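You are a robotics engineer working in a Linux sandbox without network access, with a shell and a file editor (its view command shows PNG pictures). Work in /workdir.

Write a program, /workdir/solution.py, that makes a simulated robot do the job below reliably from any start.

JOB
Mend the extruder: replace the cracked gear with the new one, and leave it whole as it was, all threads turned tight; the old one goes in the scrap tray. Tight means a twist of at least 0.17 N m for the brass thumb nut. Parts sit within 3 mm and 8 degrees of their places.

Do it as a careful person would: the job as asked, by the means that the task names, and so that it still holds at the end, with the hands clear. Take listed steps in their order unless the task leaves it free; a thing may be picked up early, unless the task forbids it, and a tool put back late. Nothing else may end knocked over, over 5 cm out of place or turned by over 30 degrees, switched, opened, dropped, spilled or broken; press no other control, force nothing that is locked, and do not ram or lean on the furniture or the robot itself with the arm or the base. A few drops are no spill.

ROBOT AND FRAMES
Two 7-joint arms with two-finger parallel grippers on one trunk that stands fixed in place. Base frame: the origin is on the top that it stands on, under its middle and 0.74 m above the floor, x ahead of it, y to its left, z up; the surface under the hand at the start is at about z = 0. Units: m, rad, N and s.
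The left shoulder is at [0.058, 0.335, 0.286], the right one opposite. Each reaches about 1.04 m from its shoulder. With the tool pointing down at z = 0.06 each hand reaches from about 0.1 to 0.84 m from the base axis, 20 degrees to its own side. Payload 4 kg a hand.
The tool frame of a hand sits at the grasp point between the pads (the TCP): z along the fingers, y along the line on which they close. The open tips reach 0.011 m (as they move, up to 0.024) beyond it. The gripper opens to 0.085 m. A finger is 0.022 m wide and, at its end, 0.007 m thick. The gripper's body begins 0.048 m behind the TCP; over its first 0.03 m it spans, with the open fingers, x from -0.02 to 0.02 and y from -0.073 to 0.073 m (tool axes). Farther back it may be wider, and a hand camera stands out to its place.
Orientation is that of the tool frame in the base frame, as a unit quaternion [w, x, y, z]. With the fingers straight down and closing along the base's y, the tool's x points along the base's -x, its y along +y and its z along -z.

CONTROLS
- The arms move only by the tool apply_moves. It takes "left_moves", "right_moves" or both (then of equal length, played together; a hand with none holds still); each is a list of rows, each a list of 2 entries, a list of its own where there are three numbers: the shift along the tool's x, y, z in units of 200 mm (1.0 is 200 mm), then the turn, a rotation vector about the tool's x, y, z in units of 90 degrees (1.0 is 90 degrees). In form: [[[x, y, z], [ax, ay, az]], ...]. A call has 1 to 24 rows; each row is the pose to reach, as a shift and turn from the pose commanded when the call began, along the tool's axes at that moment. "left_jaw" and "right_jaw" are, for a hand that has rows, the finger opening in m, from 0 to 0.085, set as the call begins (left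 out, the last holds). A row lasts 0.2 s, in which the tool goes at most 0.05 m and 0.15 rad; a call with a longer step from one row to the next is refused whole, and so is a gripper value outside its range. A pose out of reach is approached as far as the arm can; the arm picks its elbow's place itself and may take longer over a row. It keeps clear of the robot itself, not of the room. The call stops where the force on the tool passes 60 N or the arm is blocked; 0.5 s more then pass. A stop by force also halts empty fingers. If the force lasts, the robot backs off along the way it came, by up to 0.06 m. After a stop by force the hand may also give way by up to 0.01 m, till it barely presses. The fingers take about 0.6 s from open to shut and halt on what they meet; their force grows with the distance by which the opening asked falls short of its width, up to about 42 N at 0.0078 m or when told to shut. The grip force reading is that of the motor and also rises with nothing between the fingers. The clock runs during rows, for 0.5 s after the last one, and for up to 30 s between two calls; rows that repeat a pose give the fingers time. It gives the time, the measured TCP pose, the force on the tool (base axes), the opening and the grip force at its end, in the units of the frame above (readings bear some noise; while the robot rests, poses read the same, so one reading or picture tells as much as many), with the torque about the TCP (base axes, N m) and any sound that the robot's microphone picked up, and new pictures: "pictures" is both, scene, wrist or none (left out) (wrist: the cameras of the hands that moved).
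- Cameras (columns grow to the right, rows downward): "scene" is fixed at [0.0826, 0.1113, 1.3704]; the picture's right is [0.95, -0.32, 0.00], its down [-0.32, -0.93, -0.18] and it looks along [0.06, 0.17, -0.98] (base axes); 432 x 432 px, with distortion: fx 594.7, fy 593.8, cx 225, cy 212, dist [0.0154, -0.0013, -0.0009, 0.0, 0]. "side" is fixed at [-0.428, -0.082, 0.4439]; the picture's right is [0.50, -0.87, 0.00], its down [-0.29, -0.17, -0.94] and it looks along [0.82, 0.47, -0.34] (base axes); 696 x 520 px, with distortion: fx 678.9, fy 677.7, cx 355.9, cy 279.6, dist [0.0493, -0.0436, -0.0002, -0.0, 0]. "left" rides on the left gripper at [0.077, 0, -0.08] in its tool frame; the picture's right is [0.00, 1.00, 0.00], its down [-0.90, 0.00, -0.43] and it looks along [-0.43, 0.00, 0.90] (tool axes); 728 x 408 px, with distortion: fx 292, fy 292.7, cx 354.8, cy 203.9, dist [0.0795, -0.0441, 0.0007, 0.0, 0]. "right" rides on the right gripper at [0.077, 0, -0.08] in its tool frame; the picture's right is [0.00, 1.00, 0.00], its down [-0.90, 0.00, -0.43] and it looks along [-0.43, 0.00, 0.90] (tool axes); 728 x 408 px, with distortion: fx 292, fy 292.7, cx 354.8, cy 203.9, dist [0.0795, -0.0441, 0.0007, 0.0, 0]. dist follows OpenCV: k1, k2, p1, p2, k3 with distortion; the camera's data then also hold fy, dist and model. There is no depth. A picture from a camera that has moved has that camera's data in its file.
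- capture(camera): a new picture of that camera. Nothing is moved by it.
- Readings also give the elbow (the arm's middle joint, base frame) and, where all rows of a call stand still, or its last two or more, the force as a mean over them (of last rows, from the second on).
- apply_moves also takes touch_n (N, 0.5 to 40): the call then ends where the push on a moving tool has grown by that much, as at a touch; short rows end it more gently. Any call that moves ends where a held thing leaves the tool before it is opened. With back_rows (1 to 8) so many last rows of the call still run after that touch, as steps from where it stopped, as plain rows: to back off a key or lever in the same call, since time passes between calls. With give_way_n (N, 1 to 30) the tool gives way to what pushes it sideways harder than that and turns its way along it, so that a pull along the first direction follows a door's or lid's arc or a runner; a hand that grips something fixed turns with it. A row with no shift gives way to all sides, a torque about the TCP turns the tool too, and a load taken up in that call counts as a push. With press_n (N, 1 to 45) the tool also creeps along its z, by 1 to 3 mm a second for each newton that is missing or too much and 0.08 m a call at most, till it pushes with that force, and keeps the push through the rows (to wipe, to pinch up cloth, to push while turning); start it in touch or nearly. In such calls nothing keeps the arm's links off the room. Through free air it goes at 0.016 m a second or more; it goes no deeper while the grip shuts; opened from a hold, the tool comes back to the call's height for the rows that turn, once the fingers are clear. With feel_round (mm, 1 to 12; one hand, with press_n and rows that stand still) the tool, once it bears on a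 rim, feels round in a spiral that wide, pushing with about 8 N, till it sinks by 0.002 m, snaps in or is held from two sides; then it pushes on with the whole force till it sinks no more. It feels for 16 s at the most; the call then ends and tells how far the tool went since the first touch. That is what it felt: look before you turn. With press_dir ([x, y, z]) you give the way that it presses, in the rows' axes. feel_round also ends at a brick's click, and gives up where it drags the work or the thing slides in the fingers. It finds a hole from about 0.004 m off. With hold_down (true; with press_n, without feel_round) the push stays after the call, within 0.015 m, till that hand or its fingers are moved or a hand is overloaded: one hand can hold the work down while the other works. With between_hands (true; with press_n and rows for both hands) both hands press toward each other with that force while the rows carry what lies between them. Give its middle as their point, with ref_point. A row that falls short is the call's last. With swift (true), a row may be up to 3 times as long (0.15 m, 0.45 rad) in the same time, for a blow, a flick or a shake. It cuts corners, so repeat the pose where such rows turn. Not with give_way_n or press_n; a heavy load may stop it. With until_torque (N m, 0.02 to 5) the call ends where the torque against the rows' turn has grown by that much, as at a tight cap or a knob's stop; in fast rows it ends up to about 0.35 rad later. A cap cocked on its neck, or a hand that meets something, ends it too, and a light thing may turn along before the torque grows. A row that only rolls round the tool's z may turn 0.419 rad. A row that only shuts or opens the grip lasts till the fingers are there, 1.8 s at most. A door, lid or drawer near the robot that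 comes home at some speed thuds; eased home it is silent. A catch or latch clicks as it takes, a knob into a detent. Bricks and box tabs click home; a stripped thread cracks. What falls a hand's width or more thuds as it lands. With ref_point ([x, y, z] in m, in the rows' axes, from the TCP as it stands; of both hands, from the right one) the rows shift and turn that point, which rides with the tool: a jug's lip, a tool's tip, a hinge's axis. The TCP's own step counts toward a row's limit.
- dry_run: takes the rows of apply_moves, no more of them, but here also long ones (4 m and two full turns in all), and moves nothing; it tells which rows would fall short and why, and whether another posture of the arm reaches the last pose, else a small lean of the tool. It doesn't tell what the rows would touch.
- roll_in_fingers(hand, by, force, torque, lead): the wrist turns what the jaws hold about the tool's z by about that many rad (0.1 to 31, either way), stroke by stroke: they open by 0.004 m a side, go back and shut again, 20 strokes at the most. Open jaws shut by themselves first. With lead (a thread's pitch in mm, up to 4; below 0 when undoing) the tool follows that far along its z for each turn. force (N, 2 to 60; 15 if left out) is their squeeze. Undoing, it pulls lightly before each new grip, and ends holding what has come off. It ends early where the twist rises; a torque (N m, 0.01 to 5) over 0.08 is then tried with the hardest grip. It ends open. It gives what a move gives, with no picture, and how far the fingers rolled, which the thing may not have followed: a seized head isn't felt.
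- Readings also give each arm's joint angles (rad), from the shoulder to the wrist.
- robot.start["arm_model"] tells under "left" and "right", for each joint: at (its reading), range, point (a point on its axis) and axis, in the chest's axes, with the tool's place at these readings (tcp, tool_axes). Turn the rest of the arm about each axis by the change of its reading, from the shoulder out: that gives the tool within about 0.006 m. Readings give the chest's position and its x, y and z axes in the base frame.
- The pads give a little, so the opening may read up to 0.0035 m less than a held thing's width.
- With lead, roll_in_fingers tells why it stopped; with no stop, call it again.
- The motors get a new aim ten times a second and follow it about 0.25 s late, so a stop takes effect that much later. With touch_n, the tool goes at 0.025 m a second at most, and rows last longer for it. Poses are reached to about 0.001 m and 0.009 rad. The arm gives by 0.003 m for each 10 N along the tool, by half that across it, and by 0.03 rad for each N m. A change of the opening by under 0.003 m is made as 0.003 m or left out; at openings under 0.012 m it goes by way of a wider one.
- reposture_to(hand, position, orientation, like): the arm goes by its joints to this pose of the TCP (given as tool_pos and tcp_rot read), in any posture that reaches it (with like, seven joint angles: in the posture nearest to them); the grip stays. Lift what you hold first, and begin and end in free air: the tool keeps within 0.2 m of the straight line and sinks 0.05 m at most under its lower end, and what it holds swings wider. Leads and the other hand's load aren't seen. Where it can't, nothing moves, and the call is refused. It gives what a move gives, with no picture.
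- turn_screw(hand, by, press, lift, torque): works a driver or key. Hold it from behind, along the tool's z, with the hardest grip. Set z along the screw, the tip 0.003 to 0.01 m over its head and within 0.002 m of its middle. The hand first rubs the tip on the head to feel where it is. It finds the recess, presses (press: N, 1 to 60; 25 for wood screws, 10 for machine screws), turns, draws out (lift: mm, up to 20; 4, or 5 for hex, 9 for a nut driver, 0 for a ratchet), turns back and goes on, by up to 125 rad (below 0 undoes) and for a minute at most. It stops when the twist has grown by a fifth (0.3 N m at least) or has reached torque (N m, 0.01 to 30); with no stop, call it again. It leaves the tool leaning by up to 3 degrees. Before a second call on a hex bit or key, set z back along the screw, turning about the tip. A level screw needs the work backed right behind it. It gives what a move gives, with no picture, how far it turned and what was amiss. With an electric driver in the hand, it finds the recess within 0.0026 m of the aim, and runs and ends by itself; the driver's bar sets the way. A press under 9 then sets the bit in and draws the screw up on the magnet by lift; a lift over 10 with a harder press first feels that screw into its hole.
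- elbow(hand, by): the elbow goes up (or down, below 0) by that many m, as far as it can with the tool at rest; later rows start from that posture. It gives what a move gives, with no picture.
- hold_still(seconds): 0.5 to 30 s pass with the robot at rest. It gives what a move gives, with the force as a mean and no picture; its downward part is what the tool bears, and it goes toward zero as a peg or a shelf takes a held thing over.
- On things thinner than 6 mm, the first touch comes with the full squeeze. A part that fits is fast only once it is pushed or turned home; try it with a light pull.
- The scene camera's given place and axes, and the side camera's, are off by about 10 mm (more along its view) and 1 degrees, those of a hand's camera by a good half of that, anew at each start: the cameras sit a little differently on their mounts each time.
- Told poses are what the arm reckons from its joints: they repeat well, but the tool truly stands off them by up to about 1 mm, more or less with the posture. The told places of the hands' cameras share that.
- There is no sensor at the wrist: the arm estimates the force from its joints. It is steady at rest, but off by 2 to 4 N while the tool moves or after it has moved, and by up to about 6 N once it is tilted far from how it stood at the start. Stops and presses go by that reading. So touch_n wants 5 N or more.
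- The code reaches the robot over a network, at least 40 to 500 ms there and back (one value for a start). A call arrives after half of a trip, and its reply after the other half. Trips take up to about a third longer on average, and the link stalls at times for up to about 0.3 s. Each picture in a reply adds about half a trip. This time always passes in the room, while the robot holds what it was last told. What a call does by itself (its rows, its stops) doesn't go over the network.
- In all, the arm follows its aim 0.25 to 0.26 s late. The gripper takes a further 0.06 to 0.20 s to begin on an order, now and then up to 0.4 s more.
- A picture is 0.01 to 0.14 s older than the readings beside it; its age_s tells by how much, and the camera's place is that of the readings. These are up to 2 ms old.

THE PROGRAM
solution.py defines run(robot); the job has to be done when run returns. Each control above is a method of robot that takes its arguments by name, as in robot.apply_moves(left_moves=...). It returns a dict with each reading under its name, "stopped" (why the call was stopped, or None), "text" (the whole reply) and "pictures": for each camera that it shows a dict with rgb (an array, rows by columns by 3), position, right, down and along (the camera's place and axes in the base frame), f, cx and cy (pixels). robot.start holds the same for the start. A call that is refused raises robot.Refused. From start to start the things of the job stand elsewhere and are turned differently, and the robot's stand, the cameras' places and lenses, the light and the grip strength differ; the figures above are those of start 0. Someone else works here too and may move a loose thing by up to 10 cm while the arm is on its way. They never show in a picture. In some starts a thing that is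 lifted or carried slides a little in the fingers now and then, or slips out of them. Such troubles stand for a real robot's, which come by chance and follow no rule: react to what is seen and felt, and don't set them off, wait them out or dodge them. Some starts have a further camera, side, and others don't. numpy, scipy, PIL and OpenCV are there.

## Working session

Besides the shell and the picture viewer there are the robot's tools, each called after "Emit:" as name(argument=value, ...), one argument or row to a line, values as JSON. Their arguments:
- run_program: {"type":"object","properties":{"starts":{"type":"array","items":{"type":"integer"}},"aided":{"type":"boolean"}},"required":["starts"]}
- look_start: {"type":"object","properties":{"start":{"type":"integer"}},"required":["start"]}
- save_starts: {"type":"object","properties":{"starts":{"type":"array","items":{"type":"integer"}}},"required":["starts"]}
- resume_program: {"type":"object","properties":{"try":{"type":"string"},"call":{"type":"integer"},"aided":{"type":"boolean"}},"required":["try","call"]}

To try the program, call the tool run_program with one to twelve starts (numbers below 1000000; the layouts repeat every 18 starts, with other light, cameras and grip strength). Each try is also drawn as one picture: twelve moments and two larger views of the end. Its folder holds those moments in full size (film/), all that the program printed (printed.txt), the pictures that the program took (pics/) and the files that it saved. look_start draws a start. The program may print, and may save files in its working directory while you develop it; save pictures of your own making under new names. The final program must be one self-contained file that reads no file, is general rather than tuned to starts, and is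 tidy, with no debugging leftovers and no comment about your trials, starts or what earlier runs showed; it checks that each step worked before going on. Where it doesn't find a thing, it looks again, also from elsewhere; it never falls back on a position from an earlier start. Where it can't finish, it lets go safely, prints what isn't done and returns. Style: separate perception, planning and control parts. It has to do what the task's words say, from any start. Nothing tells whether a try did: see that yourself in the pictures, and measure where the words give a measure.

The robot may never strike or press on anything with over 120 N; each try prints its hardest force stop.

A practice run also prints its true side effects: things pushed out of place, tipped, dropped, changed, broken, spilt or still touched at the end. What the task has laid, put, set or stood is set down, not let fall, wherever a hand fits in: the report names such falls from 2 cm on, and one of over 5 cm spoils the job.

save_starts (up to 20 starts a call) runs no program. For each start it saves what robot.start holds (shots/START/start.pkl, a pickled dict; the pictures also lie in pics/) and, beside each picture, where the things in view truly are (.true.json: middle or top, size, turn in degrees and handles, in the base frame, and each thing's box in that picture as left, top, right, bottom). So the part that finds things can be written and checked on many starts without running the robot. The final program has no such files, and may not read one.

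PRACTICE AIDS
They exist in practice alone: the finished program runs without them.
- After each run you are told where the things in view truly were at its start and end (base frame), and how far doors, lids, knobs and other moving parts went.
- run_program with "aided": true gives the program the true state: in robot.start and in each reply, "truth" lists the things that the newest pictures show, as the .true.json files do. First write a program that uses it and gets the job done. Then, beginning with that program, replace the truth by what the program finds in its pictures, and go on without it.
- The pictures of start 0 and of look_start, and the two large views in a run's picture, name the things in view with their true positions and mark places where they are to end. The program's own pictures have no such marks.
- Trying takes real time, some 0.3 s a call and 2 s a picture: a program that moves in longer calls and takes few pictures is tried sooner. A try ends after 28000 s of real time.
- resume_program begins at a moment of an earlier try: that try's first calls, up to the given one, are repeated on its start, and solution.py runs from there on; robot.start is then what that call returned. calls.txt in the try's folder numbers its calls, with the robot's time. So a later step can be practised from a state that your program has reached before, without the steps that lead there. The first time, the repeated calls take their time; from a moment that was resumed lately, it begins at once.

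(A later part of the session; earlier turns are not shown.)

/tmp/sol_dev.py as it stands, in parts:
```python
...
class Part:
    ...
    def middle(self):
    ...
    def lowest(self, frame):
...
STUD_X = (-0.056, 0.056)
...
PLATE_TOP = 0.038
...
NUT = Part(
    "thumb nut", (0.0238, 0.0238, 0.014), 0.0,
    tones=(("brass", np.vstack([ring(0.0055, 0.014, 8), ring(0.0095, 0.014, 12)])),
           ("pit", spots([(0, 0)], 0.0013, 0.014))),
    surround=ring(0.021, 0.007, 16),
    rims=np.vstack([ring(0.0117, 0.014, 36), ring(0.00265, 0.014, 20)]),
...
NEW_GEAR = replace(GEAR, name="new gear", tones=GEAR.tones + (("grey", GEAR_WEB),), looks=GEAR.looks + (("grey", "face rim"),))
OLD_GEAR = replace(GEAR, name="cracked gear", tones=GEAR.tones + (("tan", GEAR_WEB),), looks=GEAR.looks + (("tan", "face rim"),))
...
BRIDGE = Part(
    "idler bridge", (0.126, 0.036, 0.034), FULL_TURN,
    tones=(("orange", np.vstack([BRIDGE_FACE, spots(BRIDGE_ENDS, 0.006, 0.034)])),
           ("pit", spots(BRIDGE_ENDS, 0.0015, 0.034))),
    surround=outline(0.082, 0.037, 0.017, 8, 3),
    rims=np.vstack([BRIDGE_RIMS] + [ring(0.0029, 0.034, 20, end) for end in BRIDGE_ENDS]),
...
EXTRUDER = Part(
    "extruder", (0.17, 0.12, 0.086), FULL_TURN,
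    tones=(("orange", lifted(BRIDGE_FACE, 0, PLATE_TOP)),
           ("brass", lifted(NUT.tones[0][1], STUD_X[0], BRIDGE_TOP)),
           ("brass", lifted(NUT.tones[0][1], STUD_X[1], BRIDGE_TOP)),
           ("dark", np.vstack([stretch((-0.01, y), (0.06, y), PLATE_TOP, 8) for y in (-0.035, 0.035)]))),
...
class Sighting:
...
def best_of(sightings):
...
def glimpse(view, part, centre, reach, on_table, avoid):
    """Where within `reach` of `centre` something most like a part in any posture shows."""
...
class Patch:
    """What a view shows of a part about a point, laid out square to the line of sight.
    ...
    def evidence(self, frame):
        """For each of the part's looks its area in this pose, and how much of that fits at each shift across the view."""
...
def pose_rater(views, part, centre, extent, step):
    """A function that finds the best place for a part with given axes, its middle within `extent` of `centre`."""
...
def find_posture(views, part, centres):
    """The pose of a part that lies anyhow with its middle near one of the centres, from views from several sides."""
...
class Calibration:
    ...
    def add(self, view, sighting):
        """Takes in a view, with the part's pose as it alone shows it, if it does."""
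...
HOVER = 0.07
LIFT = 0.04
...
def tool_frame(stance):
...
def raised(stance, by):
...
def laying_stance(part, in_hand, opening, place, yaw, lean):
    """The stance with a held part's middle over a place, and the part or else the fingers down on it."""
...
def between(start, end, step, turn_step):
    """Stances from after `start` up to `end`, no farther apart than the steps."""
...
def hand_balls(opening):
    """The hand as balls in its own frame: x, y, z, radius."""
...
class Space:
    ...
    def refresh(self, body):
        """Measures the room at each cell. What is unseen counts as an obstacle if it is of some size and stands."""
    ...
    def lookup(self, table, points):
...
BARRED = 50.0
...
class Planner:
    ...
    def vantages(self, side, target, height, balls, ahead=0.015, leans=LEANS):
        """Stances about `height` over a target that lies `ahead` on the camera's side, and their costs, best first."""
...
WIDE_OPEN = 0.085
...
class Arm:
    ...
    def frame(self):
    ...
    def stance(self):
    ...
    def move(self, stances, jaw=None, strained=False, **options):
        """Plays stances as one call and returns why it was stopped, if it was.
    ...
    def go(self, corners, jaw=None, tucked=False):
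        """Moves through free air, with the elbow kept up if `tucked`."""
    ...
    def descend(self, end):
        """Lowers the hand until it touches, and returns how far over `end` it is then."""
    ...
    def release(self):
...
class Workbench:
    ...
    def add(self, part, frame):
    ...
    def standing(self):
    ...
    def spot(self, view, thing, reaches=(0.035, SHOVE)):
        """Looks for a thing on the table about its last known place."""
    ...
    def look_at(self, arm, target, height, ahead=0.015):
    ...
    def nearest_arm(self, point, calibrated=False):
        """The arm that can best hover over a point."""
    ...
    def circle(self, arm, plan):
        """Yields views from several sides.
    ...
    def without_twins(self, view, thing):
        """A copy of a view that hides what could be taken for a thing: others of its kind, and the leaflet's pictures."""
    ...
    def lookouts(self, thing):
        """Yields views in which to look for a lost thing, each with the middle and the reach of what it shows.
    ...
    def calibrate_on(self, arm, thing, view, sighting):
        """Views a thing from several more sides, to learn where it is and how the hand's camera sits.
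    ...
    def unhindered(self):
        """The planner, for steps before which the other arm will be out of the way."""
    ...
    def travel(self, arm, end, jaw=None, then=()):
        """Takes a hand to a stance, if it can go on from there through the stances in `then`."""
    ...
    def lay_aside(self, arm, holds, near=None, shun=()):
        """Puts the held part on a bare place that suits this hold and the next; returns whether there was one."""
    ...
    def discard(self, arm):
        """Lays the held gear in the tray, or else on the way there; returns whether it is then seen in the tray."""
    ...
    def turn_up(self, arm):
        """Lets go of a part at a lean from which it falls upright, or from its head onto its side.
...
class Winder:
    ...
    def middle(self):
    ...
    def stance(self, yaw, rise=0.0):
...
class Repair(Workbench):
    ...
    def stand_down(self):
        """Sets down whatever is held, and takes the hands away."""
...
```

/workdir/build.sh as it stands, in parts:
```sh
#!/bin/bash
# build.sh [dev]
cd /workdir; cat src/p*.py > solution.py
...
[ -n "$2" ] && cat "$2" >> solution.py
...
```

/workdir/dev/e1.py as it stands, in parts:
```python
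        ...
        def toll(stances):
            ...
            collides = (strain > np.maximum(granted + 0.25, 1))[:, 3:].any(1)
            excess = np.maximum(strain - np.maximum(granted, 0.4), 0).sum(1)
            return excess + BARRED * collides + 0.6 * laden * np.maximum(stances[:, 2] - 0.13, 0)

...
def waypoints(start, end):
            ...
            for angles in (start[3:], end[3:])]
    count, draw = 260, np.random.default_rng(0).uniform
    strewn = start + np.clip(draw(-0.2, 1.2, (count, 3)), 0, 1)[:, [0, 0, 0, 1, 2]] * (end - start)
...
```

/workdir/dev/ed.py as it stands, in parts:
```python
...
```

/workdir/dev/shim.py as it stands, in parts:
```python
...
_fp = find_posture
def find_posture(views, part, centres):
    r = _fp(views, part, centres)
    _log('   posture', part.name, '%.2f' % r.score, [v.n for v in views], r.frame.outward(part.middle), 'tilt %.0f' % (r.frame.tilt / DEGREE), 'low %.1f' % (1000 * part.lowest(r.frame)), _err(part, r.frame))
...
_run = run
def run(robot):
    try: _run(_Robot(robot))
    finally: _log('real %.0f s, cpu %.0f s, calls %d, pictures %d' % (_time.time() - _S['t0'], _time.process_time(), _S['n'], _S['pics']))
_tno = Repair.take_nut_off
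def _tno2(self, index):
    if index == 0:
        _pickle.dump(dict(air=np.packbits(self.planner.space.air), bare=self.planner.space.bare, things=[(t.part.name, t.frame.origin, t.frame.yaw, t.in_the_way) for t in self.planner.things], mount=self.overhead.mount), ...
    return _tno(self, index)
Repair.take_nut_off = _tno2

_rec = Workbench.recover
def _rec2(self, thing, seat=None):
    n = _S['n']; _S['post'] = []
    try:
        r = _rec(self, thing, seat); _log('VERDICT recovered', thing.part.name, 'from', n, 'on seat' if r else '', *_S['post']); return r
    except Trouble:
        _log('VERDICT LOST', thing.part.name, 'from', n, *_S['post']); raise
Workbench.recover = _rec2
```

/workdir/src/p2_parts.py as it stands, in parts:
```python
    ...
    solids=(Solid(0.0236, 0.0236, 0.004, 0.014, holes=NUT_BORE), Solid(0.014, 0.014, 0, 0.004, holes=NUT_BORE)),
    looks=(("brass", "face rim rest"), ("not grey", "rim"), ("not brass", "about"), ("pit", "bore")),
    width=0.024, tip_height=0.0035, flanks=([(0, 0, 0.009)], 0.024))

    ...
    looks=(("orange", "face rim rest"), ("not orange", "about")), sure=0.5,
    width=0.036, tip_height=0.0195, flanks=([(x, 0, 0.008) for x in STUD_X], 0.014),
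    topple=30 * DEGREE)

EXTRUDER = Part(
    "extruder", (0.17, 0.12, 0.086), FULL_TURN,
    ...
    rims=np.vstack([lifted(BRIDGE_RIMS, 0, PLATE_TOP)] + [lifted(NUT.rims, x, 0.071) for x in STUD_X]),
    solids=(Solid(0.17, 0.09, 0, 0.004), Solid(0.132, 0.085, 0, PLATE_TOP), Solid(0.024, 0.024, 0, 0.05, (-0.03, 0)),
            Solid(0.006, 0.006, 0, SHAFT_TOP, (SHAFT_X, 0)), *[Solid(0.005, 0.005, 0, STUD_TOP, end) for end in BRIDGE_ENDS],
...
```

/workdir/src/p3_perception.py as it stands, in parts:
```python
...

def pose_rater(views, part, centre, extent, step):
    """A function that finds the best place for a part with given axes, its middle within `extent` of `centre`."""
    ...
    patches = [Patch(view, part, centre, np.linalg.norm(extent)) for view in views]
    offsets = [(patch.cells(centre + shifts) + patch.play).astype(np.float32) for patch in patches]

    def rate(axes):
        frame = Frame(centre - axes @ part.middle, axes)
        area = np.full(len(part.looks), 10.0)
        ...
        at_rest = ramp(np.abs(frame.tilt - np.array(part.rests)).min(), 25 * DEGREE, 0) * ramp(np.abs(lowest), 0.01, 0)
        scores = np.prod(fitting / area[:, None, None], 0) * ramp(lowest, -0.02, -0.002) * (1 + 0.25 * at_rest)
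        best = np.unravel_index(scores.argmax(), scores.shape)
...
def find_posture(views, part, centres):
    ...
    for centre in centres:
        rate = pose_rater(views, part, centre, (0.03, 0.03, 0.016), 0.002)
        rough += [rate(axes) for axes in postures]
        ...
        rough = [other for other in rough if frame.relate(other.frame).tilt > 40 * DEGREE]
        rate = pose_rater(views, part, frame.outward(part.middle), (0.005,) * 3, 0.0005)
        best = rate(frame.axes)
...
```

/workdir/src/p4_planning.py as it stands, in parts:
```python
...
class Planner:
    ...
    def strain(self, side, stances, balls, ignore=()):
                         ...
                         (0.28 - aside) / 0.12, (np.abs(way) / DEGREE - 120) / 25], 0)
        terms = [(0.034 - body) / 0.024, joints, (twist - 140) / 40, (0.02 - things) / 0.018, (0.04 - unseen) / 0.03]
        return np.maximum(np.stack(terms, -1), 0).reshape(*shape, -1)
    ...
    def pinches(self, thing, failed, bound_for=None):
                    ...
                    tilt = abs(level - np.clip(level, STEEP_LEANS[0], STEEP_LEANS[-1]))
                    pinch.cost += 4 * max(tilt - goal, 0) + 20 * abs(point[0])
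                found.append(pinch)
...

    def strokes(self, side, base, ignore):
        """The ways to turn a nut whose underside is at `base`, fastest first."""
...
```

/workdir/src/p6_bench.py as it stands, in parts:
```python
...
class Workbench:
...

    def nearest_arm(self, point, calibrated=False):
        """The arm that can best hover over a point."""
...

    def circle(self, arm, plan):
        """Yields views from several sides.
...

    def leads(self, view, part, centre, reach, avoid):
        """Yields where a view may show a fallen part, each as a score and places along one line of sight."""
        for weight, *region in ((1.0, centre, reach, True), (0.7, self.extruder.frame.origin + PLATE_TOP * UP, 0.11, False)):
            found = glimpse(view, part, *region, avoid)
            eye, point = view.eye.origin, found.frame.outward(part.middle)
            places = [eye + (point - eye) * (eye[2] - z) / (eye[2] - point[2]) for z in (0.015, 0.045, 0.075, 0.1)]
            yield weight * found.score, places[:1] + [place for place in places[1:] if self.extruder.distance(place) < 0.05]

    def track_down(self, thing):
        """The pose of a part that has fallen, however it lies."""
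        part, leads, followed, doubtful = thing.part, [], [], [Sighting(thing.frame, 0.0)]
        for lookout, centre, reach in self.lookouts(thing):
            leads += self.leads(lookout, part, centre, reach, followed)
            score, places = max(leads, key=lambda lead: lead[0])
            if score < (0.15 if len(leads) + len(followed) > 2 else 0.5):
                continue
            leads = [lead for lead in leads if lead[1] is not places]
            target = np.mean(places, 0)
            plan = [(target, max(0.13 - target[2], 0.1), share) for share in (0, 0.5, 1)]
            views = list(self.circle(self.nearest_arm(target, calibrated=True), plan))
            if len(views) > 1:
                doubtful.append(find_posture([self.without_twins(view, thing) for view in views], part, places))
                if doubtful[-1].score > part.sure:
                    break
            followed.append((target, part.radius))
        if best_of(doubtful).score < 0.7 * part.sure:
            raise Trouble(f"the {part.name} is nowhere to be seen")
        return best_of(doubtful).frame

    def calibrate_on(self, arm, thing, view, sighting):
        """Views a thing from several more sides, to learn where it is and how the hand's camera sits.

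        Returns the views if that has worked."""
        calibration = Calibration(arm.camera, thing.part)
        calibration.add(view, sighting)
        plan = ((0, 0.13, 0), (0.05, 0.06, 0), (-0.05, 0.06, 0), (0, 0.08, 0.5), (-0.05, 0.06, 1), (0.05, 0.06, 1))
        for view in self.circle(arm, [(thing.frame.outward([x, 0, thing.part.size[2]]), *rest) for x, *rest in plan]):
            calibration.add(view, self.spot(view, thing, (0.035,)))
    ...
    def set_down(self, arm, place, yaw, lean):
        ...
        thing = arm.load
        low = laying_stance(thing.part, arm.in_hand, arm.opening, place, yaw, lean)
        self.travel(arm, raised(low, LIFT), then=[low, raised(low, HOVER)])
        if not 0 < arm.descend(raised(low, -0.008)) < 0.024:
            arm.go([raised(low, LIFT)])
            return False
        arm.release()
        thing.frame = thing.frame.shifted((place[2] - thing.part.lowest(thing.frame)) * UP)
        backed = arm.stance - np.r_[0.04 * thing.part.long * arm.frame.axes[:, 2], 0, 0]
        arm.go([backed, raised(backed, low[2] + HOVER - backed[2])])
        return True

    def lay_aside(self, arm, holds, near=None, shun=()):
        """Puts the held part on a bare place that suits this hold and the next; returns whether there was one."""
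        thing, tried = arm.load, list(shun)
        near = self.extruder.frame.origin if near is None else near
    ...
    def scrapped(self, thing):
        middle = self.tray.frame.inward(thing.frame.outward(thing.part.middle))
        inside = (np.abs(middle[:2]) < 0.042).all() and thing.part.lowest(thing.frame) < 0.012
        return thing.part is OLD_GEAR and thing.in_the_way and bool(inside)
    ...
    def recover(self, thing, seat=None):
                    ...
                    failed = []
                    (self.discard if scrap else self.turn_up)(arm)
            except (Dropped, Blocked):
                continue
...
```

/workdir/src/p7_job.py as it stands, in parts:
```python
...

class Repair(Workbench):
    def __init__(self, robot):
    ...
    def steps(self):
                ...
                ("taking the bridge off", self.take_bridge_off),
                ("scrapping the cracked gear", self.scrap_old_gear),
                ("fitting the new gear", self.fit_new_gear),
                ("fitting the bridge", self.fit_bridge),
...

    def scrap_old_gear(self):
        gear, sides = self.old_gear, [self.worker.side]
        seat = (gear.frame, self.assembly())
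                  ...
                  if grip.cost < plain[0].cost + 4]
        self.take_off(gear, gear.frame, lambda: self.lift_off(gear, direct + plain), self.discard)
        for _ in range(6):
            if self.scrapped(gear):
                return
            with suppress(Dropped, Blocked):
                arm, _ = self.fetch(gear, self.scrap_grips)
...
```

```bash
cd /workdir/dev && python - <<'E'
from ed import *
f=F(4)
f.sub("excess = np.maximum(strain - np.maximum(granted, 0.4), 0).sum(1)","excess = np.maximum(strain - np.maximum(granted, 0.4), 0) @ [1, 1, 1, 3, 2]")
f.sub("count, draw = 260,","count, draw = 400,")
E
python t30.py 029_start17 15 18; python t30.py 029_start7 0 400 | awk '{t=$3+0; if (t>1.0 || /NONE/) print}' | cut -c1-220 | head -30; cat > t31.py <<'E'
import glob,pickle,sys,numpy as np
for run in sorted(glob.glob('/workdir/runs/02[4-9]_*')):
    fs=sorted(glob.glob(run+'/v*.pkl'),key=lambda f:int(f.split('/v')[-1][:-4])); last={}; out=[]
    for f in fs:
        for t in pickle.load(open(f,'rb'))['truth'] or []:
            if t['name'] in ('leaflet','scrap tray') and 'centre' in t:
                c=np.array(t['centre'])
                if t['name'] in last and np.linalg.norm(c-last[t['name']])>.004: out.append((f.split('/v')[-1][:-4],t['name'],round(np.linalg.norm(c-last[t['name']])*1000)))
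                last[t['name']]=c
    if out: print(run[14:],out)
E
python t31.py
```

```text
143 r 6.4s 13296 [0.  1.  0.  0.7 0.9] (12 19 14 y53) (24 29 19 y72) (43 7 37 y62) (59 13 10 y71) (58 15 8 y72)
151 r 4.0s 13037 [0.  1.  0.  0.5 0.8] (58 14 11 y72) (58 14 13 y72) (45 5 38 y72) (37 7 34 y72)
157 l 0.4s 755 [0.  0.  0.  0.2 0.6] (6 81 34 y180) (30 56 37 y137) (57 24 16 y102) (58 15 11 y70)
520 l 1.8s 1987 [0.  0.3 0.  0.  0.6] (6 81 34 y180) (21 64 40 y180) (35 9 36 y-74) (22 0 13 y-74) (22 0 10 y-74)
535 l 8.3s 7239 [0.2 0.5 0.1 0.  0.6] (15 -6 9 y45) (24 4 40 y45) (37 80 35 y45) (11 82 38 y45) (6 81 34 y44)
583 l 1.1s 1390 [0.  0.3 0.  0.  0.5] (6 81 34 y44) (21 64 40 y44) (29 15 25 y-36) (23 8 26 y-67) (23 -2 10 y-67)
602 l 8.7s 7240 [0.3 0.5 0.1 0.  0.7] (16 -6 9 y45) (24 4 40 y45) (37 80 35 y45) (11 82 38 y45) (6 81 34 y45)
651 l 1.4s 1538 [0.  0.3 0.  0.  0.6] (6 81 34 y45) (21 64 40 y45) (28 15 25 y-36) (23 8 26 y-66) (22 -3 10 y-66)
668 l 8.4s 6936 [0.3 0.5 0.1 0.  0.6] (15 -7 7 y45) (24 4 40 y45) (37 80 35 y45) (11 82 38 y45) (6 81 34 y45)
714 l 7.7s 5908 [0.  0.3 0.  0.  0.6] (6 81 34 y45) (32 80 37 y-54) (29 5 36 y-64) (12 -6 10 y-64)
744 l 7.1s 6321 [0.  0.5 0.  0.  0.7] (23 6 9 y45) (32 16 40 y45) (29 35 39 y45) (12 82 38 y45) (6 81 34 y45)
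895 r 4.7s 7235 [0.  1.6 0.  0.  0.8] (38 2 34 y0) (-1 -10 37 y45) (-8 -28 27 y41) (-15 -31 19 y51)
907 r 1.2s 1866 [0.  1.9 0.  0.  0.7] (-20 -28 34 y261) (-9 -23 35 y256) (17 7 22 y207) (38 19 20 y67)
956 r 1.1s 2490 [0.  0.1 0.  0.  0.5] (10 -10 13 y-38) (22 3 14 y-38) (35 4 35 y-18) (38 2 35 y0)
961 l 13.8s 11912 [0.1 0.6 0.3 0.  0.7] (6 81 34 y45) (21 50 38 y-96) (34 19 30 y-57) (22 -11 11 y-62) (14 -19 11 y-96)
970 l 11.7s 10557 [0.  0.4 0.  0.  0.7] (14 -20 12 y-97) (19 -9 13 y-51) (32 20 32 y-97) (18 81 39 y-59) (6 81 34 y0)
997 l 21.0s 17466 [0.  0.4 0.2 0.  0.7] (6 81 34 y0) (33 77 37 y61) (26 -2 34 y42) (13 -20 11 y67)
1005 l 17.3s 14758 [0.  0.5 0.2 0.  0.7] (13 -20 12 y68) (19 -10 13 y68) (32 20 32 y68) (19 71 37 y68) (6 81 34 y68)
1057 l 15.7s 12815 [0.  0.5 0.6 0.  0.6] (6 81 34 y68) (21 50 38 y82) (34 19 30 y78) (20 -9 12 y73) (13 -20 11 y82)
1066 l 11.1s 9060 [0.  0.4 0.6 0.  0.7] (13 -20 12 y82) (25 -7 13 y82) (23 -3 16 y82) (32 20 32 y82) (19 71 37 y82) (6 81 34 y82)
024_start17 [('134', 'leaflet', 8)]
025_start1 [('307', 'leaflet', 16)]
027_start17 [('414', 'leaflet', 6), ('435', 'leaflet', 7), ('521', 'leaflet', 93), ('543', 'leaflet', 6), ('651', 'leaflet', 10)]
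029_start17 [('149', 'leaflet', 75), ('168', 'leaflet', 15)]
```

```bash
cd /workdir/dev && cat > t32.py <<'E'
from mod import *
run,q=sys.argv[1],int(sys.argv[2])
Q=pickle.load(open('/workdir/runs/%s/q%03d.pkl'%(run,q),'rb'))
part={p.name:p for p in (NUT,NEW_GEAR,OLD_GEAR,BRIDGE)}[Q['part']]
views=[saved(run,n)[0] for n in Q['views']]
r=find_posture(views,part,Q['centres']); print(r.score,r.frame.outward(part.middle),r.frame.tilt/DEGREE)
for v in views:
    p=Patch(v,part,r.frame.outward(part.middle),0.001); a,f=p.evidence(r.frame)
    print([(l,int(x),round(float(y[p.play,p.play]/max(x,1)),2)) for l,x,y in zip(part.looks,a,f)])
sheet([wire(v,part,r.frame,260) for v in views],3)
E
python t32.py 029_start17 236
```

```text
0.1264800681583561 [0.1131 0.2622 0.029 ] 68.87950325087307
[(('pit', 'bore'), 8, 0.53), (('pit', 'holes'), 68, 0.27), (('not pit', 'face'), 285, 0.94), (('toothed', 'rim'), 282, 0.7), (('grey', 'face rim'), 567, 0.93)]
[(('pit', 'bore'), 6, 0.73), (('pit', 'holes'), 61, 0.24), (('not pit', 'face'), 210, 0.91), (('toothed', 'rim'), 294, 0.72), (('grey', 'face rim'), 504, 0.91)]
[(('pit', 'bore'), 4, 0.83), (('pit', 'holes'), 35, 0.93), (('not pit', 'face'), 29, 0.32), (('toothed', 'rim'), 319, 0.36), (('grey', 'face rim'), 348, 0.96)]
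```

View /workdir/pics/m1.png

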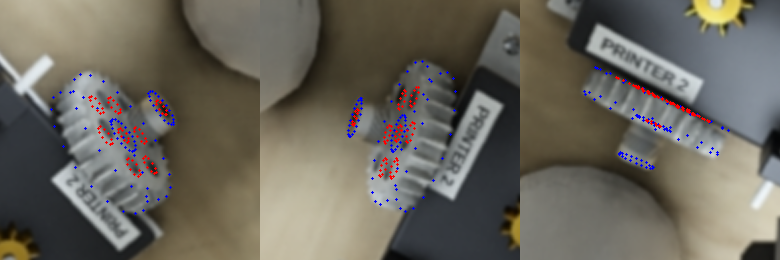

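```bash
cd /workdir/dev && python lg.py 029_start12 90 190 | grep -E "posture|VERDICT|INJECT|close_on<pinch" | sed -e 's/F\[.*\] q7/q7/' -e 's/\[[0-9, ]*\] \[/[/' | cut -c1-150;  grep -h "posture" ../runs/029_start5/log.txt | sed -e 's/\[[0-9, ]*\] \[/[/' | cut -c1-130; cat ../runs/029_start5/printed.txt | tail -30 | cut -c1-250
```

```text
 posture thumb nut 0.06 [0.1486 0.4725 0.012 ] tilt 88 low 0.1 ERR [180.6 232.5 5. ] yaw 0.0 
 posture thumb nut 0.11 [0.0828 0.2321 0.033 ] tilt 135 low 19.8 ERR [ 38.8 87.1 -45. ] yaw -0.0 
 posture thumb nut 0.28 [0.722 0.2738 0.0125] tilt 95 low 0.2 ERR [678. 128.8 -65.5] yaw 0.0 
 posture thumb nut 0.30 [-0.0323 0.242 0.0085] tilt 14 low 0.0 ERR [-0.3 2. 1.5] yaw -0.0 
#160 t300.3 r descend<close_on<pinch n15 p[-0.0298 0.24 0.0294] y-36.9 l5.2 o0.0349 g0 q7 -2.10 e0.03
#161 t301.7 r set_jaw<close_on<pinch n1 j0.0 p[-0.0298 0.24 0.0296] y-36.8 l5.0 o0.0241 g45 q7 -2.10 e0.03
 posture thumb nut 0.90 [0.2296 0.2613 0.007 ] tilt 0 low 0.0 ERR [0.6 0.3 0. ] yaw -0.0 
VERDICT recovered thumb nut from 88 0.06/t88/z0 0.11/t135/z20 0.28/t95/z0 0.30/t14/z0 0.90/t0/z0
   posture thumb nut 0.88 [0.2292 0.2008 0.007 ] tilt 0 low 0.0 ERR [0.2 0.8 0. ] yaw -0.0 (true tilt 0)
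   posture thumb nut 1.00 [0.0288 0.1129 0.007 ] tilt 0 low 0.0 ERR [-0.2  0.9  0. ] yaw 0.0 (true tilt 0)
   posture cracked gear 0.37 [0.3593 0.4568 0.0275] tilt 32 low 2.0 ERR [-0.7  0.8 -1.5] yaw -7.2 (true tilt 33)
#219 dry go<fetch<fetch_for | right hand would fall short: row 4, 5 (row 4: joint 4 at its end (1 is at the shoulder); short by 0.
   posture new gear 0.53 [0.2531 0.2979 0.013 ] tilt 2 low -1.0 ERR [-0.9  0.9  0. ] yaw -0.0 (true tilt 0)
   posture new gear 0.51 [0.2532 0.2977 0.013 ] tilt 0 low 0.0 ERR [-0.8  1.7  0. ] yaw 1.0 (true tilt 0)
   posture thumb nut 0.84 [0.0628 0.0639 0.0065] tilt 180 low -0.5 
   posture thumb nut 0.76 [0.1309 0.4115 0.0125] tilt 86 low 0.5 ERR [-0.1  1.5  0.5] yaw 0.0 (true tilt 90)
   posture thumb nut 0.10 [0.2917 0.5606 0.012 ] tilt 74 low -0.1 ERR [ 62.7 188.6   0. ] yaw -0.0 (true tilt 90)
   posture thumb nut 0.77 [0.2283 0.3735 0.0115] tilt 90 low -0.3 ERR [-0.7  1.5 -0.5] yaw -0.0 (true tilt 90)
   posture thumb nut 0.94 [0.2077 0.3923 0.0075] tilt 0 low 0.5 ERR [-0.3  1.3  0.5] yaw 0.0 (true tilt 0)
(109) INJECT thumb nut [0.1058 0.1761 0.1531] [-9. 30.  0.]
(113) TROUBLE Dropped the thumb nut slipped out of the fingers
(160) VERDICT recovered thumb nut from 113  0.88/t0/z0 1.00/t0/z0
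(190) INJECT cracked gear [0.3603 0.3803 0.1138] [-14. -14.   0.]
(194) TROUBLE Dropped the cracked gear slipped out of the fingers
(210) VERDICT recovered cracked gear from 194  0.37/t32/z2
(220) INJECT new gear [0.2587 0.2958 0.0685] [ 0. -0. -0.]
(223) TROUBLE Dropped the new gear slipped out of the fingers
(237) VERDICT recovered new gear from 223  0.53/t2/z-1
(247) INJECT new gear [0.2538 0.2976 0.0758] [0. 0. 0.]
(250) TROUBLE Dropped the new gear slipped out of the fingers
(264) VERDICT recovered new gear from 250  0.51/t0/z0
(308) INJECT thumb nut [0.0289 0.1134 0.0814] [-15.  -1.   0.]
(312) TROUBLE Dropped the thumb nut slipped out of the fingers
(432) VERDICT recovered thumb nut from 312  0.84/t180/z-0 0.76/t86/z1 0.10/t74/z-0 0.77/t90/z-0 0.94/t0/z1
(609) real 2385 s, cpu 137 s, calls 609, pictures 99
```

```bash
cd /workdir/dev && cat > e2.py <<'E'
from ed import *
f=F(2)
f.sub('''("pit", "bore")),
    width=0.024''','''("pit", "bore")), sure=0.4,
    width=0.024''')
f.sub("flanks=([(x, 0, 0.008) for x in STUD_X], 0.014)","flanks=([(x, y, 0.008) for x in STUD_X for y in (0, -0.013, 0.013)], 0.014)")
f=F(3)
f.sub('''def pose_rater(views, part, centre, extent, step):''','''def pose_rater(views, part, odds, centre, extent, step):''')
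f.sub('''for patch in patches]

    def rate''','''for patch in patches]
    likely = odds(centre + shifts)

    def rate''')
f.sub("scores = np.prod(fitting / area[:, None, None], 0) * ramp","scores = np.prod(fitting / area[:, None, None], 0) * likely * ramp")
f.sub('''def find_posture(views, part, centres):
    """The pose of a part that lies anyhow with its middle near one of the centres, from views from several sides."""''','''def find_posture(views, part, centres, odds):
    """The pose of a part that lies anyhow with its middle near one of the centres, from views from several sides.

    `odds` tells for points how likely its middle is to be there."""''')
f.sub("pose_rater(views, part, centre, (0.03","pose_rater(views, part, odds, centre, (0.03")
f.sub("pose_rater(views, part, frame.outward","pose_rater(views, part, odds, frame.outward")
f=F(4)
f.sub("(0.04 - unseen) / 0.03]","(0.035 - unseen) / 0.025]")
f.sub("pinch.cost += 4 * max(tilt - goal, 0) + 20 * abs(point[0])","pinch.cost += 4 * max(tilt - goal, 0) + 20 * np.abs(point[:2]).sum() - 100 * place[2]")
f.sub('''    def strokes(self, side''','''    def vacant(self, points):
        """Which points lie neither in unseen space nor in the extruder's body."""
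        self.space.refresh(self.body)
        gaps = [EXTRUDER_BODY.distance(thing.frame.inward(points)) for thing in self.things if thing.part is EXTRUDER]
        return np.min([self.space.lookup(self.space.depth, points), *gaps], 0) > 0

    def strokes(self, side''')
f=F(2)
f.sub("EXTRUDER = Part(","EXTRUDER_BODY = Solid(0.132, 0.085, 0, PLATE_TOP)\nEXTRUDER = Part(")
f.sub("Solid(0.17, 0.09, 0, 0.004), Solid(0.132, 0.085, 0, PLATE_TOP),","Solid(0.17, 0.09, 0, 0.004), EXTRUDER_BODY,")
f=F(6)
f.span("    def nearest_arm(","    def circle(",'''    def nearest_arm(self, point, bonus=1):
        """The arm that can best hover over a point, with a bonus for a calibrated camera."""
        def cost(arm):
            costs = self.planner.vantages(arm.side, point, 0.15, hand_balls(WIDE_OPEN))[1]
            return (costs[0] if len(costs) else BARRED) - arm.camera.calibrated * bonus
        self.unhindered()
        return min(self.arms.values(), key=cost)

    def sighted_arm(self, point):
        """An arm with a calibrated camera that can hover over a point."""
        arm = self.nearest_arm(point, 2)
        for thing in self.standing():
            if not arm.camera.calibrated and thing.part in (NEW_GEAR, BRIDGE) and thing.frame.origin[2] < 0.01:
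                with suppress(Blocked):
                    view = self.look_at(arm, thing.frame.origin, 0.13)
                    found = self.spot(view, thing)
                    if found:
                        self.calibrate_on(arm, thing, view, found)
        return self.nearest_arm(point, 2 * BARRED)

''')
f.sub('''        calibration.add(view, sighting)
        plan''','''        calibration.add(view, sighting)
        thing.frame = calibration.frame
        plan''')
f.span("    def leads(","    def calibrate_on(",'''    def leads(self, view, part, centre, reach, avoid):
        """Yields where a view may show a fallen part, each as a score and places along one line of sight."""
        regions = [(1.0, centre, reach, True), (0.7, self.extruder.frame.origin + PLATE_TOP * UP, 0.11, False)]
        for weight, *region in regions + [(0.7, self.tray.frame.origin, 0.07, False)] * (part is OLD_GEAR):
            found = glimpse(view, part, *region, avoid)
            eye, point = view.eye.origin, found.frame.outward(part.middle)
            places = [eye + (point - eye) * (eye[2] - z) / (eye[2] - point[2]) for z in (0.015, 0.045, 0.075, 0.1)]
            yield weight * found.score, places[:1] + [place for place in places[1:] if self.extruder.distance(place) < 0.05]

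    def track_down(self, thing):
        """The pose of a part that has fallen, however it lies."""
        def odds(points):
            return (0.4 + 0.6 * self.planner.vacant(points)) * ramp(np.linalg.norm(points - thing.frame.origin, axis=-1), 1.2, 0.2)

        part, leads, followed, doubtful = thing.part, [], [], [Sighting(thing.frame, 0.0)]
        for count, (lookout, centre, reach) in enumerate(self.lookouts(thing)):
            leads += self.leads(lookout, part, centre, reach, followed)
            score, places = max(leads, key=lambda lead: lead[0] * odds(np.array(lead[1])).max())
            if score < (0.15 if count else 0.5):
                continue
            target = np.mean(places, 0)
            leads = [lead for lead in leads if level_distance(np.mean(lead[1], 0), target) > 0.012]
            plan = [(target, max(0.13 - target[2], 0.1), share) for share in (0, 0.5, 1)]
            views = list(self.circle(self.sighted_arm(target), plan))
            if len(views) > 1:
                doubtful.append(find_posture([self.without_twins(view, thing) for view in views], part, places, odds))
                if doubtful[-1].score > part.sure:
                    break
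            followed.append((target, part.radius))
        if best_of(doubtful).score < 0.4 * part.sure:
            raise Trouble(f"the {part.name} is nowhere to be seen")
        return best_of(doubtful).frame

''')
f.span("        low = laying_stance(thing.part, arm.in_hand, arm.opening, place","    def lay_aside(",'''        low = laying_stance(thing.part, arm.in_hand, arm.opening, place, yaw, lean)
        back = np.r_[-0.025 * thing.part.long * tool_frame(low).axes[:, 2], 0, 0]
        self.travel(arm, raised(low, LIFT), then=[low, low + back, raised(low + back, HOVER - back[2])])
        if not 0 < arm.descend(raised(low, -0.008)) < 0.024:
            arm.go([raised(low, LIFT)])
            return False
        arm.release()
        thing.frame = thing.frame.shifted((place[2] - thing.part.lowest(thing.frame)) * UP)
        if back.any():
            arm.move(between(arm.stance, arm.stance + back, 0.005, 1))
        arm.go([raised(arm.stance, low[2] + HOVER - arm.stance[2])])
        return True

''')
f.sub("inside = (np.abs(middle[:2]) < 0.042).all() and thing.part.lowest(thing.frame) < 0.012","inside = (np.abs(middle) < [0.042, 0.042, 0.024]).all()")
f.sub('''                    (self.discard if scrap else self.turn_up)(arm)
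''','''                    if not scrap:
                        self.turn_up(arm)
                    elif self.discard(arm):
                        return False
''')
f=F(7)
f.sub('''                ("scrapping the cracked gear", self.scrap_old_gear),
''','''                ("taking the cracked gear off", self.take_old_gear_off),
                (SCRAPPING, self.scrap_old_gear),
''')
f.sub('''class Repair(Workbench):''','''SCRAPPING = "putting the cracked gear in the tray"
"""The one step on which the later ones do not depend."""


class Repair(Workbench):''')
f.sub("    def scrap_old_gear(self):\n        gear, sides","    def take_old_gear_off(self):\n        gear, sides")
f.sub('''self.discard)
        for _ in range(6):''','''self.discard)

    def scrap_old_gear(self):
        gear = self.old_gear
        for _ in range(6):''')
f.span("def run(robot):",None,'''def run(robot):
    repair = Repair(robot)
    steps = dict(repair.steps())
    for name in list(steps):
        try:
            steps[name]()
        except Exception as trouble:
            print(f"Stopped while {name}: {trouble}.")
            if name != SCRAPPING:
                break
            repair.stand_down()
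        else:
            print(f"Done: {name}.")
            del steps[name]
    repair.stand_down()
    if steps:
        print("Not done: " + ", ".join(steps) + ".")
''')
f=F('/workdir/dev/shim.py')
f.sub("def find_posture(views, part, centres):\n    r = _fp(views, part, centres)","def find_posture(views, part, centres, odds):\n    r = _fp(views, part, centres, odds)")
f.sub("            step()\n","            try: step()\n            except Trouble: raise\n            except Exception:\n                _log('SAMPLE CRASH'); print(_tb.format_exc()); raise\n")
E
python e2.py && sed -i 's/find_posture(views,part,Q\[.centres.\])/find_posture(views,part,Q["centres"],lambda p:1)/' t32.py t28.py && cd .. && ./build.sh dev
```

```text
2673 solution.py
```

Emit:
run_program(
  starts=[24,32,31,35,30,43,18,34],
  aided=true,
)

```text
start 24: the program ran to its end; ended at 738 s after 372 calls; force stops 0; side effects: none; picture: runs/030_start24/film.png
truly, at the start (base frame, m): gear middle [0.139, 0.269, 0.013], turned 90.0 degrees; idler bridge middle [0.066, 0.157, 0.055], turned -133.0 degrees; brass thumb nut middle [0.105, 0.197, 0.078], turned -133.0 degrees; brass thumb nut middle [0.028, 0.116, 0.078], turned -133.0 degrees; cracked gear middle [0.061, 0.151, 0.052], turned -133.0 degrees; tray top [0.296, 0.346, 0.004], turned -54.0 degrees; leaflet middle [0.371, 0.043, 0.133], turned -123.0 degrees; scrap tray middle [0.296, 0.346, 0.015], turned -54.0 degrees
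truly, at the end (base frame, m): gear middle [0.061, 0.151, 0.052], turned 74.0 degrees; idler bridge middle [0.066, 0.156, 0.055], turned -133.0 degrees; brass thumb nut middle [0.105, 0.197, 0.078], turned 34.0 degrees; brass thumb nut middle [0.028, 0.116, 0.078], turned -66.0 degrees; cracked gear middle [0.296, 0.346, 0.017], turned -137.0 degrees; tray top [0.296, 0.346, 0.004], turned -54.0 degrees; leaflet middle [0.371, 0.043, 0.133], turned -123.0 degrees
(372) real 1210 s, cpu 22 s, calls 372, pictures 56

start 32: the program ran to its end; ended at 803 s after 412 calls; force stops 0; side effects: none; picture: runs/030_start32/film.png
truly, at the start (base frame, m): gear middle [0.193, 0.335, 0.013], turned 122.0 degrees; idler bridge middle [0.111, 0.221, 0.055], turned -138.0 degrees; brass thumb nut middle [0.153, 0.258, 0.078], turned -138.0 degrees; brass thumb nut middle [0.07, 0.183, 0.078], turned -138.0 degrees; cracked gear middle [0.106, 0.215, 0.052], turned -138.0 degrees; tray top [0.462, 0.517, 0.004], turned -111.0 degrees; leaflet middle [0.443, 0.073, 0.133], turned -130.0 degrees; scrap tray middle [0.462, 0.517, 0.015], turned -111.0 degrees
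truly, at the end (base frame, m): gear middle [0.105, 0.216, 0.052], turned 41.0 degrees; idler bridge middle [0.112, 0.221, 0.055], turned -138.0 degrees; brass thumb nut middle [0.153, 0.258, 0.078], turned 146.0 degrees; brass thumb nut middle [0.07, 0.183, 0.078], turned 128.0 degrees; cracked gear middle [0.462, 0.519, 0.017], turned -152.0 degrees; tray top [0.462, 0.517, 0.004], turned -111.0 degrees; leaflet middle [0.443, 0.073, 0.133], turned -130.0 degrees
(412) real 1319 s, cpu 26 s, calls 412, pictures 59

start 31: the program ran to its end; ended at 788 s after 415 calls; force stops 0; side effects: none; picture: runs/030_start31/film.png
truly, at the start (base frame, m): gear middle [0.278, 0.334, 0.013], turned 109.0 degrees; idler bridge middle [0.067, 0.166, 0.055], turned -133.0 degrees; brass thumb nut middle [0.105, 0.207, 0.078], turned -133.0 degrees; brass thumb nut middle [0.029, 0.125, 0.078], turned -133.0 degrees; cracked gear middle [0.062, 0.16, 0.052], turned -133.0 degrees; tray top [0.241, 0.474, 0.004], turned -36.0 degrees; leaflet middle [0.353, 0.138, 0.133], turned -132.0 degrees; scrap tray middle [0.241, 0.474, 0.015], turned -36.0 degrees
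truly, at the end (base frame, m): gear middle [0.062, 0.161, 0.052], turned -174.0 degrees; idler bridge middle [0.068, 0.166, 0.055], turned -133.0 degrees; brass thumb nut middle [0.105, 0.207, 0.078], turned -158.0 degrees; brass thumb nut middle [0.029, 0.125, 0.079], turned -140.0 degrees; cracked gear middle [0.24, 0.474, 0.017], turned 170.0 degrees; tray top [0.241, 0.474, 0.004], turned -36.0 degrees; leaflet middle [0.353, 0.138, 0.133], turned -132.0 degrees
(415) real 1306 s, cpu 25 s, calls 415, pictures 56

start 35: the program ran to its end; ended at 766 s after 392 calls; force stops 0; side effects: none; picture: runs/030_start35/film.png
truly, at the start (base frame, m): gear middle [0.218, 0.37, 0.013], turned -134.0 degrees; idler bridge middle [0.13, 0.196, 0.055], turned -141.0 degrees; brass thumb nut middle [0.173, 0.232, 0.078], turned -141.0 degrees; brass thumb nut middle [0.087, 0.16, 0.078], turned -141.0 degrees; cracked gear middle [0.124, 0.191, 0.052], turned -141.0 degrees; tray top [0.543, 0.424, 0.004], turned -159.0 degrees; leaflet middle [0.297, 0.098, 0.133], turned -145.0 degrees; scrap tray middle [0.543, 0.424, 0.015], turned -159.0 degrees
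truly, at the end (base frame, m): gear middle [0.124, 0.191, 0.052], turned -168.0 degrees; idler bridge middle [0.13, 0.196, 0.055], turned -140.0 degrees; brass thumb nut middle [0.173, 0.232, 0.078], turned -131.0 degrees; brass thumb nut middle [0.087, 0.16, 0.078], turned -71.0 degrees; cracked gear middle [0.54, 0.425, 0.017], turned -144.0 degrees; tray top [0.543, 0.424, 0.004], turned -159.0 degrees; leaflet middle [0.297, 0.098, 0.133], turned -145.0 degrees
(392) real 1215 s, cpu 27 s, calls 392, pictures 62

start 30: the program ran to its end; ended at 827 s after 462 calls; force stops 0; side effects: none; picture: runs/030_start30/film.png
truly, at the start (base frame, m): gear middle [0.321, 0.417, 0.013], turned 56.0 degrees; idler bridge middle [0.085, 0.183, 0.055], turned -136.0 degrees; brass thumb nut middle [0.125, 0.222, 0.078], turned -136.0 degrees; brass thumb nut middle [0.044, 0.145, 0.078], turned -136.0 degrees; cracked gear middle [0.079, 0.178, 0.052], turned -136.0 degrees; tray top [0.4, 0.537, 0.004], turned -117.0 degrees; leaflet middle [0.403, 0.181, 0.133], turned -133.0 degrees; scrap tray middle [0.4, 0.537, 0.015], turned -117.0 degrees
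truly, at the end (base frame, m): gear middle [0.079, 0.178, 0.052], turned -38.0 degrees; idler bridge middle [0.085, 0.184, 0.055], turned -136.0 degrees; brass thumb nut middle [0.125, 0.222, 0.078], turned 68.0 degrees; brass thumb nut middle [0.044, 0.145, 0.078], turned -57.0 degrees; cracked gear middle [0.401, 0.537, 0.017], turned -153.0 degrees; tray top [0.4, 0.537, 0.004], turned -117.0 degrees; leaflet middle [0.399, 0.171, 0.133], turned -133.0 degrees
(249) TROUBLE Blocked the left hand was held up (out of reach)
(462) real 1364 s, cpu 48 s, calls 462, pictures 60

start 43: the program ran to its end; ended at 981 s after 450 calls; force stops 0; side effects: none; picture: runs/030_start43/film.png
truly, at the start (base frame, m): gear middle [0.124, 0.066, 0.013], turned 128.0 degrees; idler bridge middle [0.088, 0.19, 0.055], turned 97.0 degrees; brass thumb nut middle [0.094, 0.135, 0.078], turned 97.0 degrees; brass thumb nut middle [0.081, 0.246, 0.078], turned 97.0 degrees; cracked gear middle [0.087, 0.198, 0.052], turned 97.0 degrees; tray top [0.122, -0.196, 0.004], turned 91.0 degrees; scrap tray middle [0.122, -0.196, 0.015], turned 91.0 degrees
truly, at the end (base frame, m): gear middle [0.086, 0.198, 0.052], turned 29.0 degrees; idler bridge middle [0.088, 0.191, 0.055], turned 96.0 degrees; brass thumb nut middle [0.094, 0.135, 0.078], turned 101.0 degrees; brass thumb nut middle [0.081, 0.246, 0.078], turned 43.0 degrees; cracked gear middle [0.122, -0.186, 0.017], turned 168.0 degrees; tray top [0.122, -0.196, 0.004], turned 91.0 degrees; orange t-shirt middle [-0.05, 0.708, 0.002], its own corners (two of the hem, then the upper outer ends) [[0.161, 0.9, 0.002], [0.2, 0.569, 0.002], [-0.135, 0.444, 0.003], [-0.194, 0.945, 0.003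]], the middle of its top edge [-0.251, 0.684, 0.002], 100% lying open
(450) real 1606 s, cpu 20 s, calls 450, pictures 54

start 18: the program ran to its end; ended at 809 s after 423 calls; force stops 0; side effects: none; picture: runs/030_start18/film.png
truly, at the start (base frame, m): gear middle [0.214, 0.373, 0.013], turned 35.0 degrees; idler bridge middle [0.115, 0.212, 0.055], turned -137.0 degrees; brass thumb nut middle [0.156, 0.25, 0.078], turned -137.0 degrees; brass thumb nut middle [0.074, 0.173, 0.078], turned -137.0 degrees; cracked gear middle [0.109, 0.206, 0.052], turned -137.0 degrees; tray top [0.498, 0.464, 0.004], turned -125.0 degrees; leaflet middle [0.416, 0.049, 0.133], turned -127.0 degrees; scrap tray middle [0.498, 0.464, 0.015], turned -125.0 degrees
truly, at the end (base frame, m): gear middle [0.109, 0.207, 0.052], turned -26.0 degrees; idler bridge middle [0.115, 0.212, 0.055], turned -137.0 degrees; brass thumb nut middle [0.156, 0.25, 0.078], turned 173.0 degrees; brass thumb nut middle [0.074, 0.173, 0.079], turned -126.0 degrees; cracked gear middle [0.499, 0.463, 0.017], turned -146.0 degrees; tray top [0.498, 0.464, 0.004], turned -125.0 degrees; leaflet middle [0.416, 0.049, 0.133], turned -127.0 degrees
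(423) real 1312 s, cpu 27 s, calls 423, pictures 62

start 34: the program ran to its end; ended at 743 s after 342 calls; force stops 0; side effects: none; picture: runs/030_start34/film.png
truly, at the start (base frame, m): gear middle [0.286, 0.322, 0.013], turned -24.0 degrees; idler bridge middle [0.082, 0.17, 0.055], turned -134.0 degrees; brass thumb nut middle [0.121, 0.21, 0.078], turned -134.0 degrees; brass thumb nut middle [0.042, 0.13, 0.078], turned -134.0 degrees; cracked gear middle [0.076, 0.164, 0.052], turned -134.0 degrees; tray top [0.298, 0.477, 0.004], turned -50.0 degrees; leaflet middle [0.436, 0.014, 0.133], turned -140.0 degrees; scrap tray middle [0.298, 0.477, 0.015], turned -50.0 degrees
truly, at the end (base frame, m): gear middle [0.076, 0.165, 0.052], turned -37.0 degrees; idler bridge middle [0.082, 0.171, 0.055], turned -134.0 degrees; brass thumb nut middle [0.121, 0.21, 0.078], turned 43.0 degrees; brass thumb nut middle [0.042, 0.13, 0.079], turned -82.0 degrees; cracked gear middle [0.299, 0.478, 0.017], turned 167.0 degrees; tray top [0.298, 0.477, 0.004], turned -50.0 degrees; leaflet middle [0.436, 0.014, 0.133], turned -140.0 degrees
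(342) real 1194 s, cpu 20 s, calls 342, pictures 50
```

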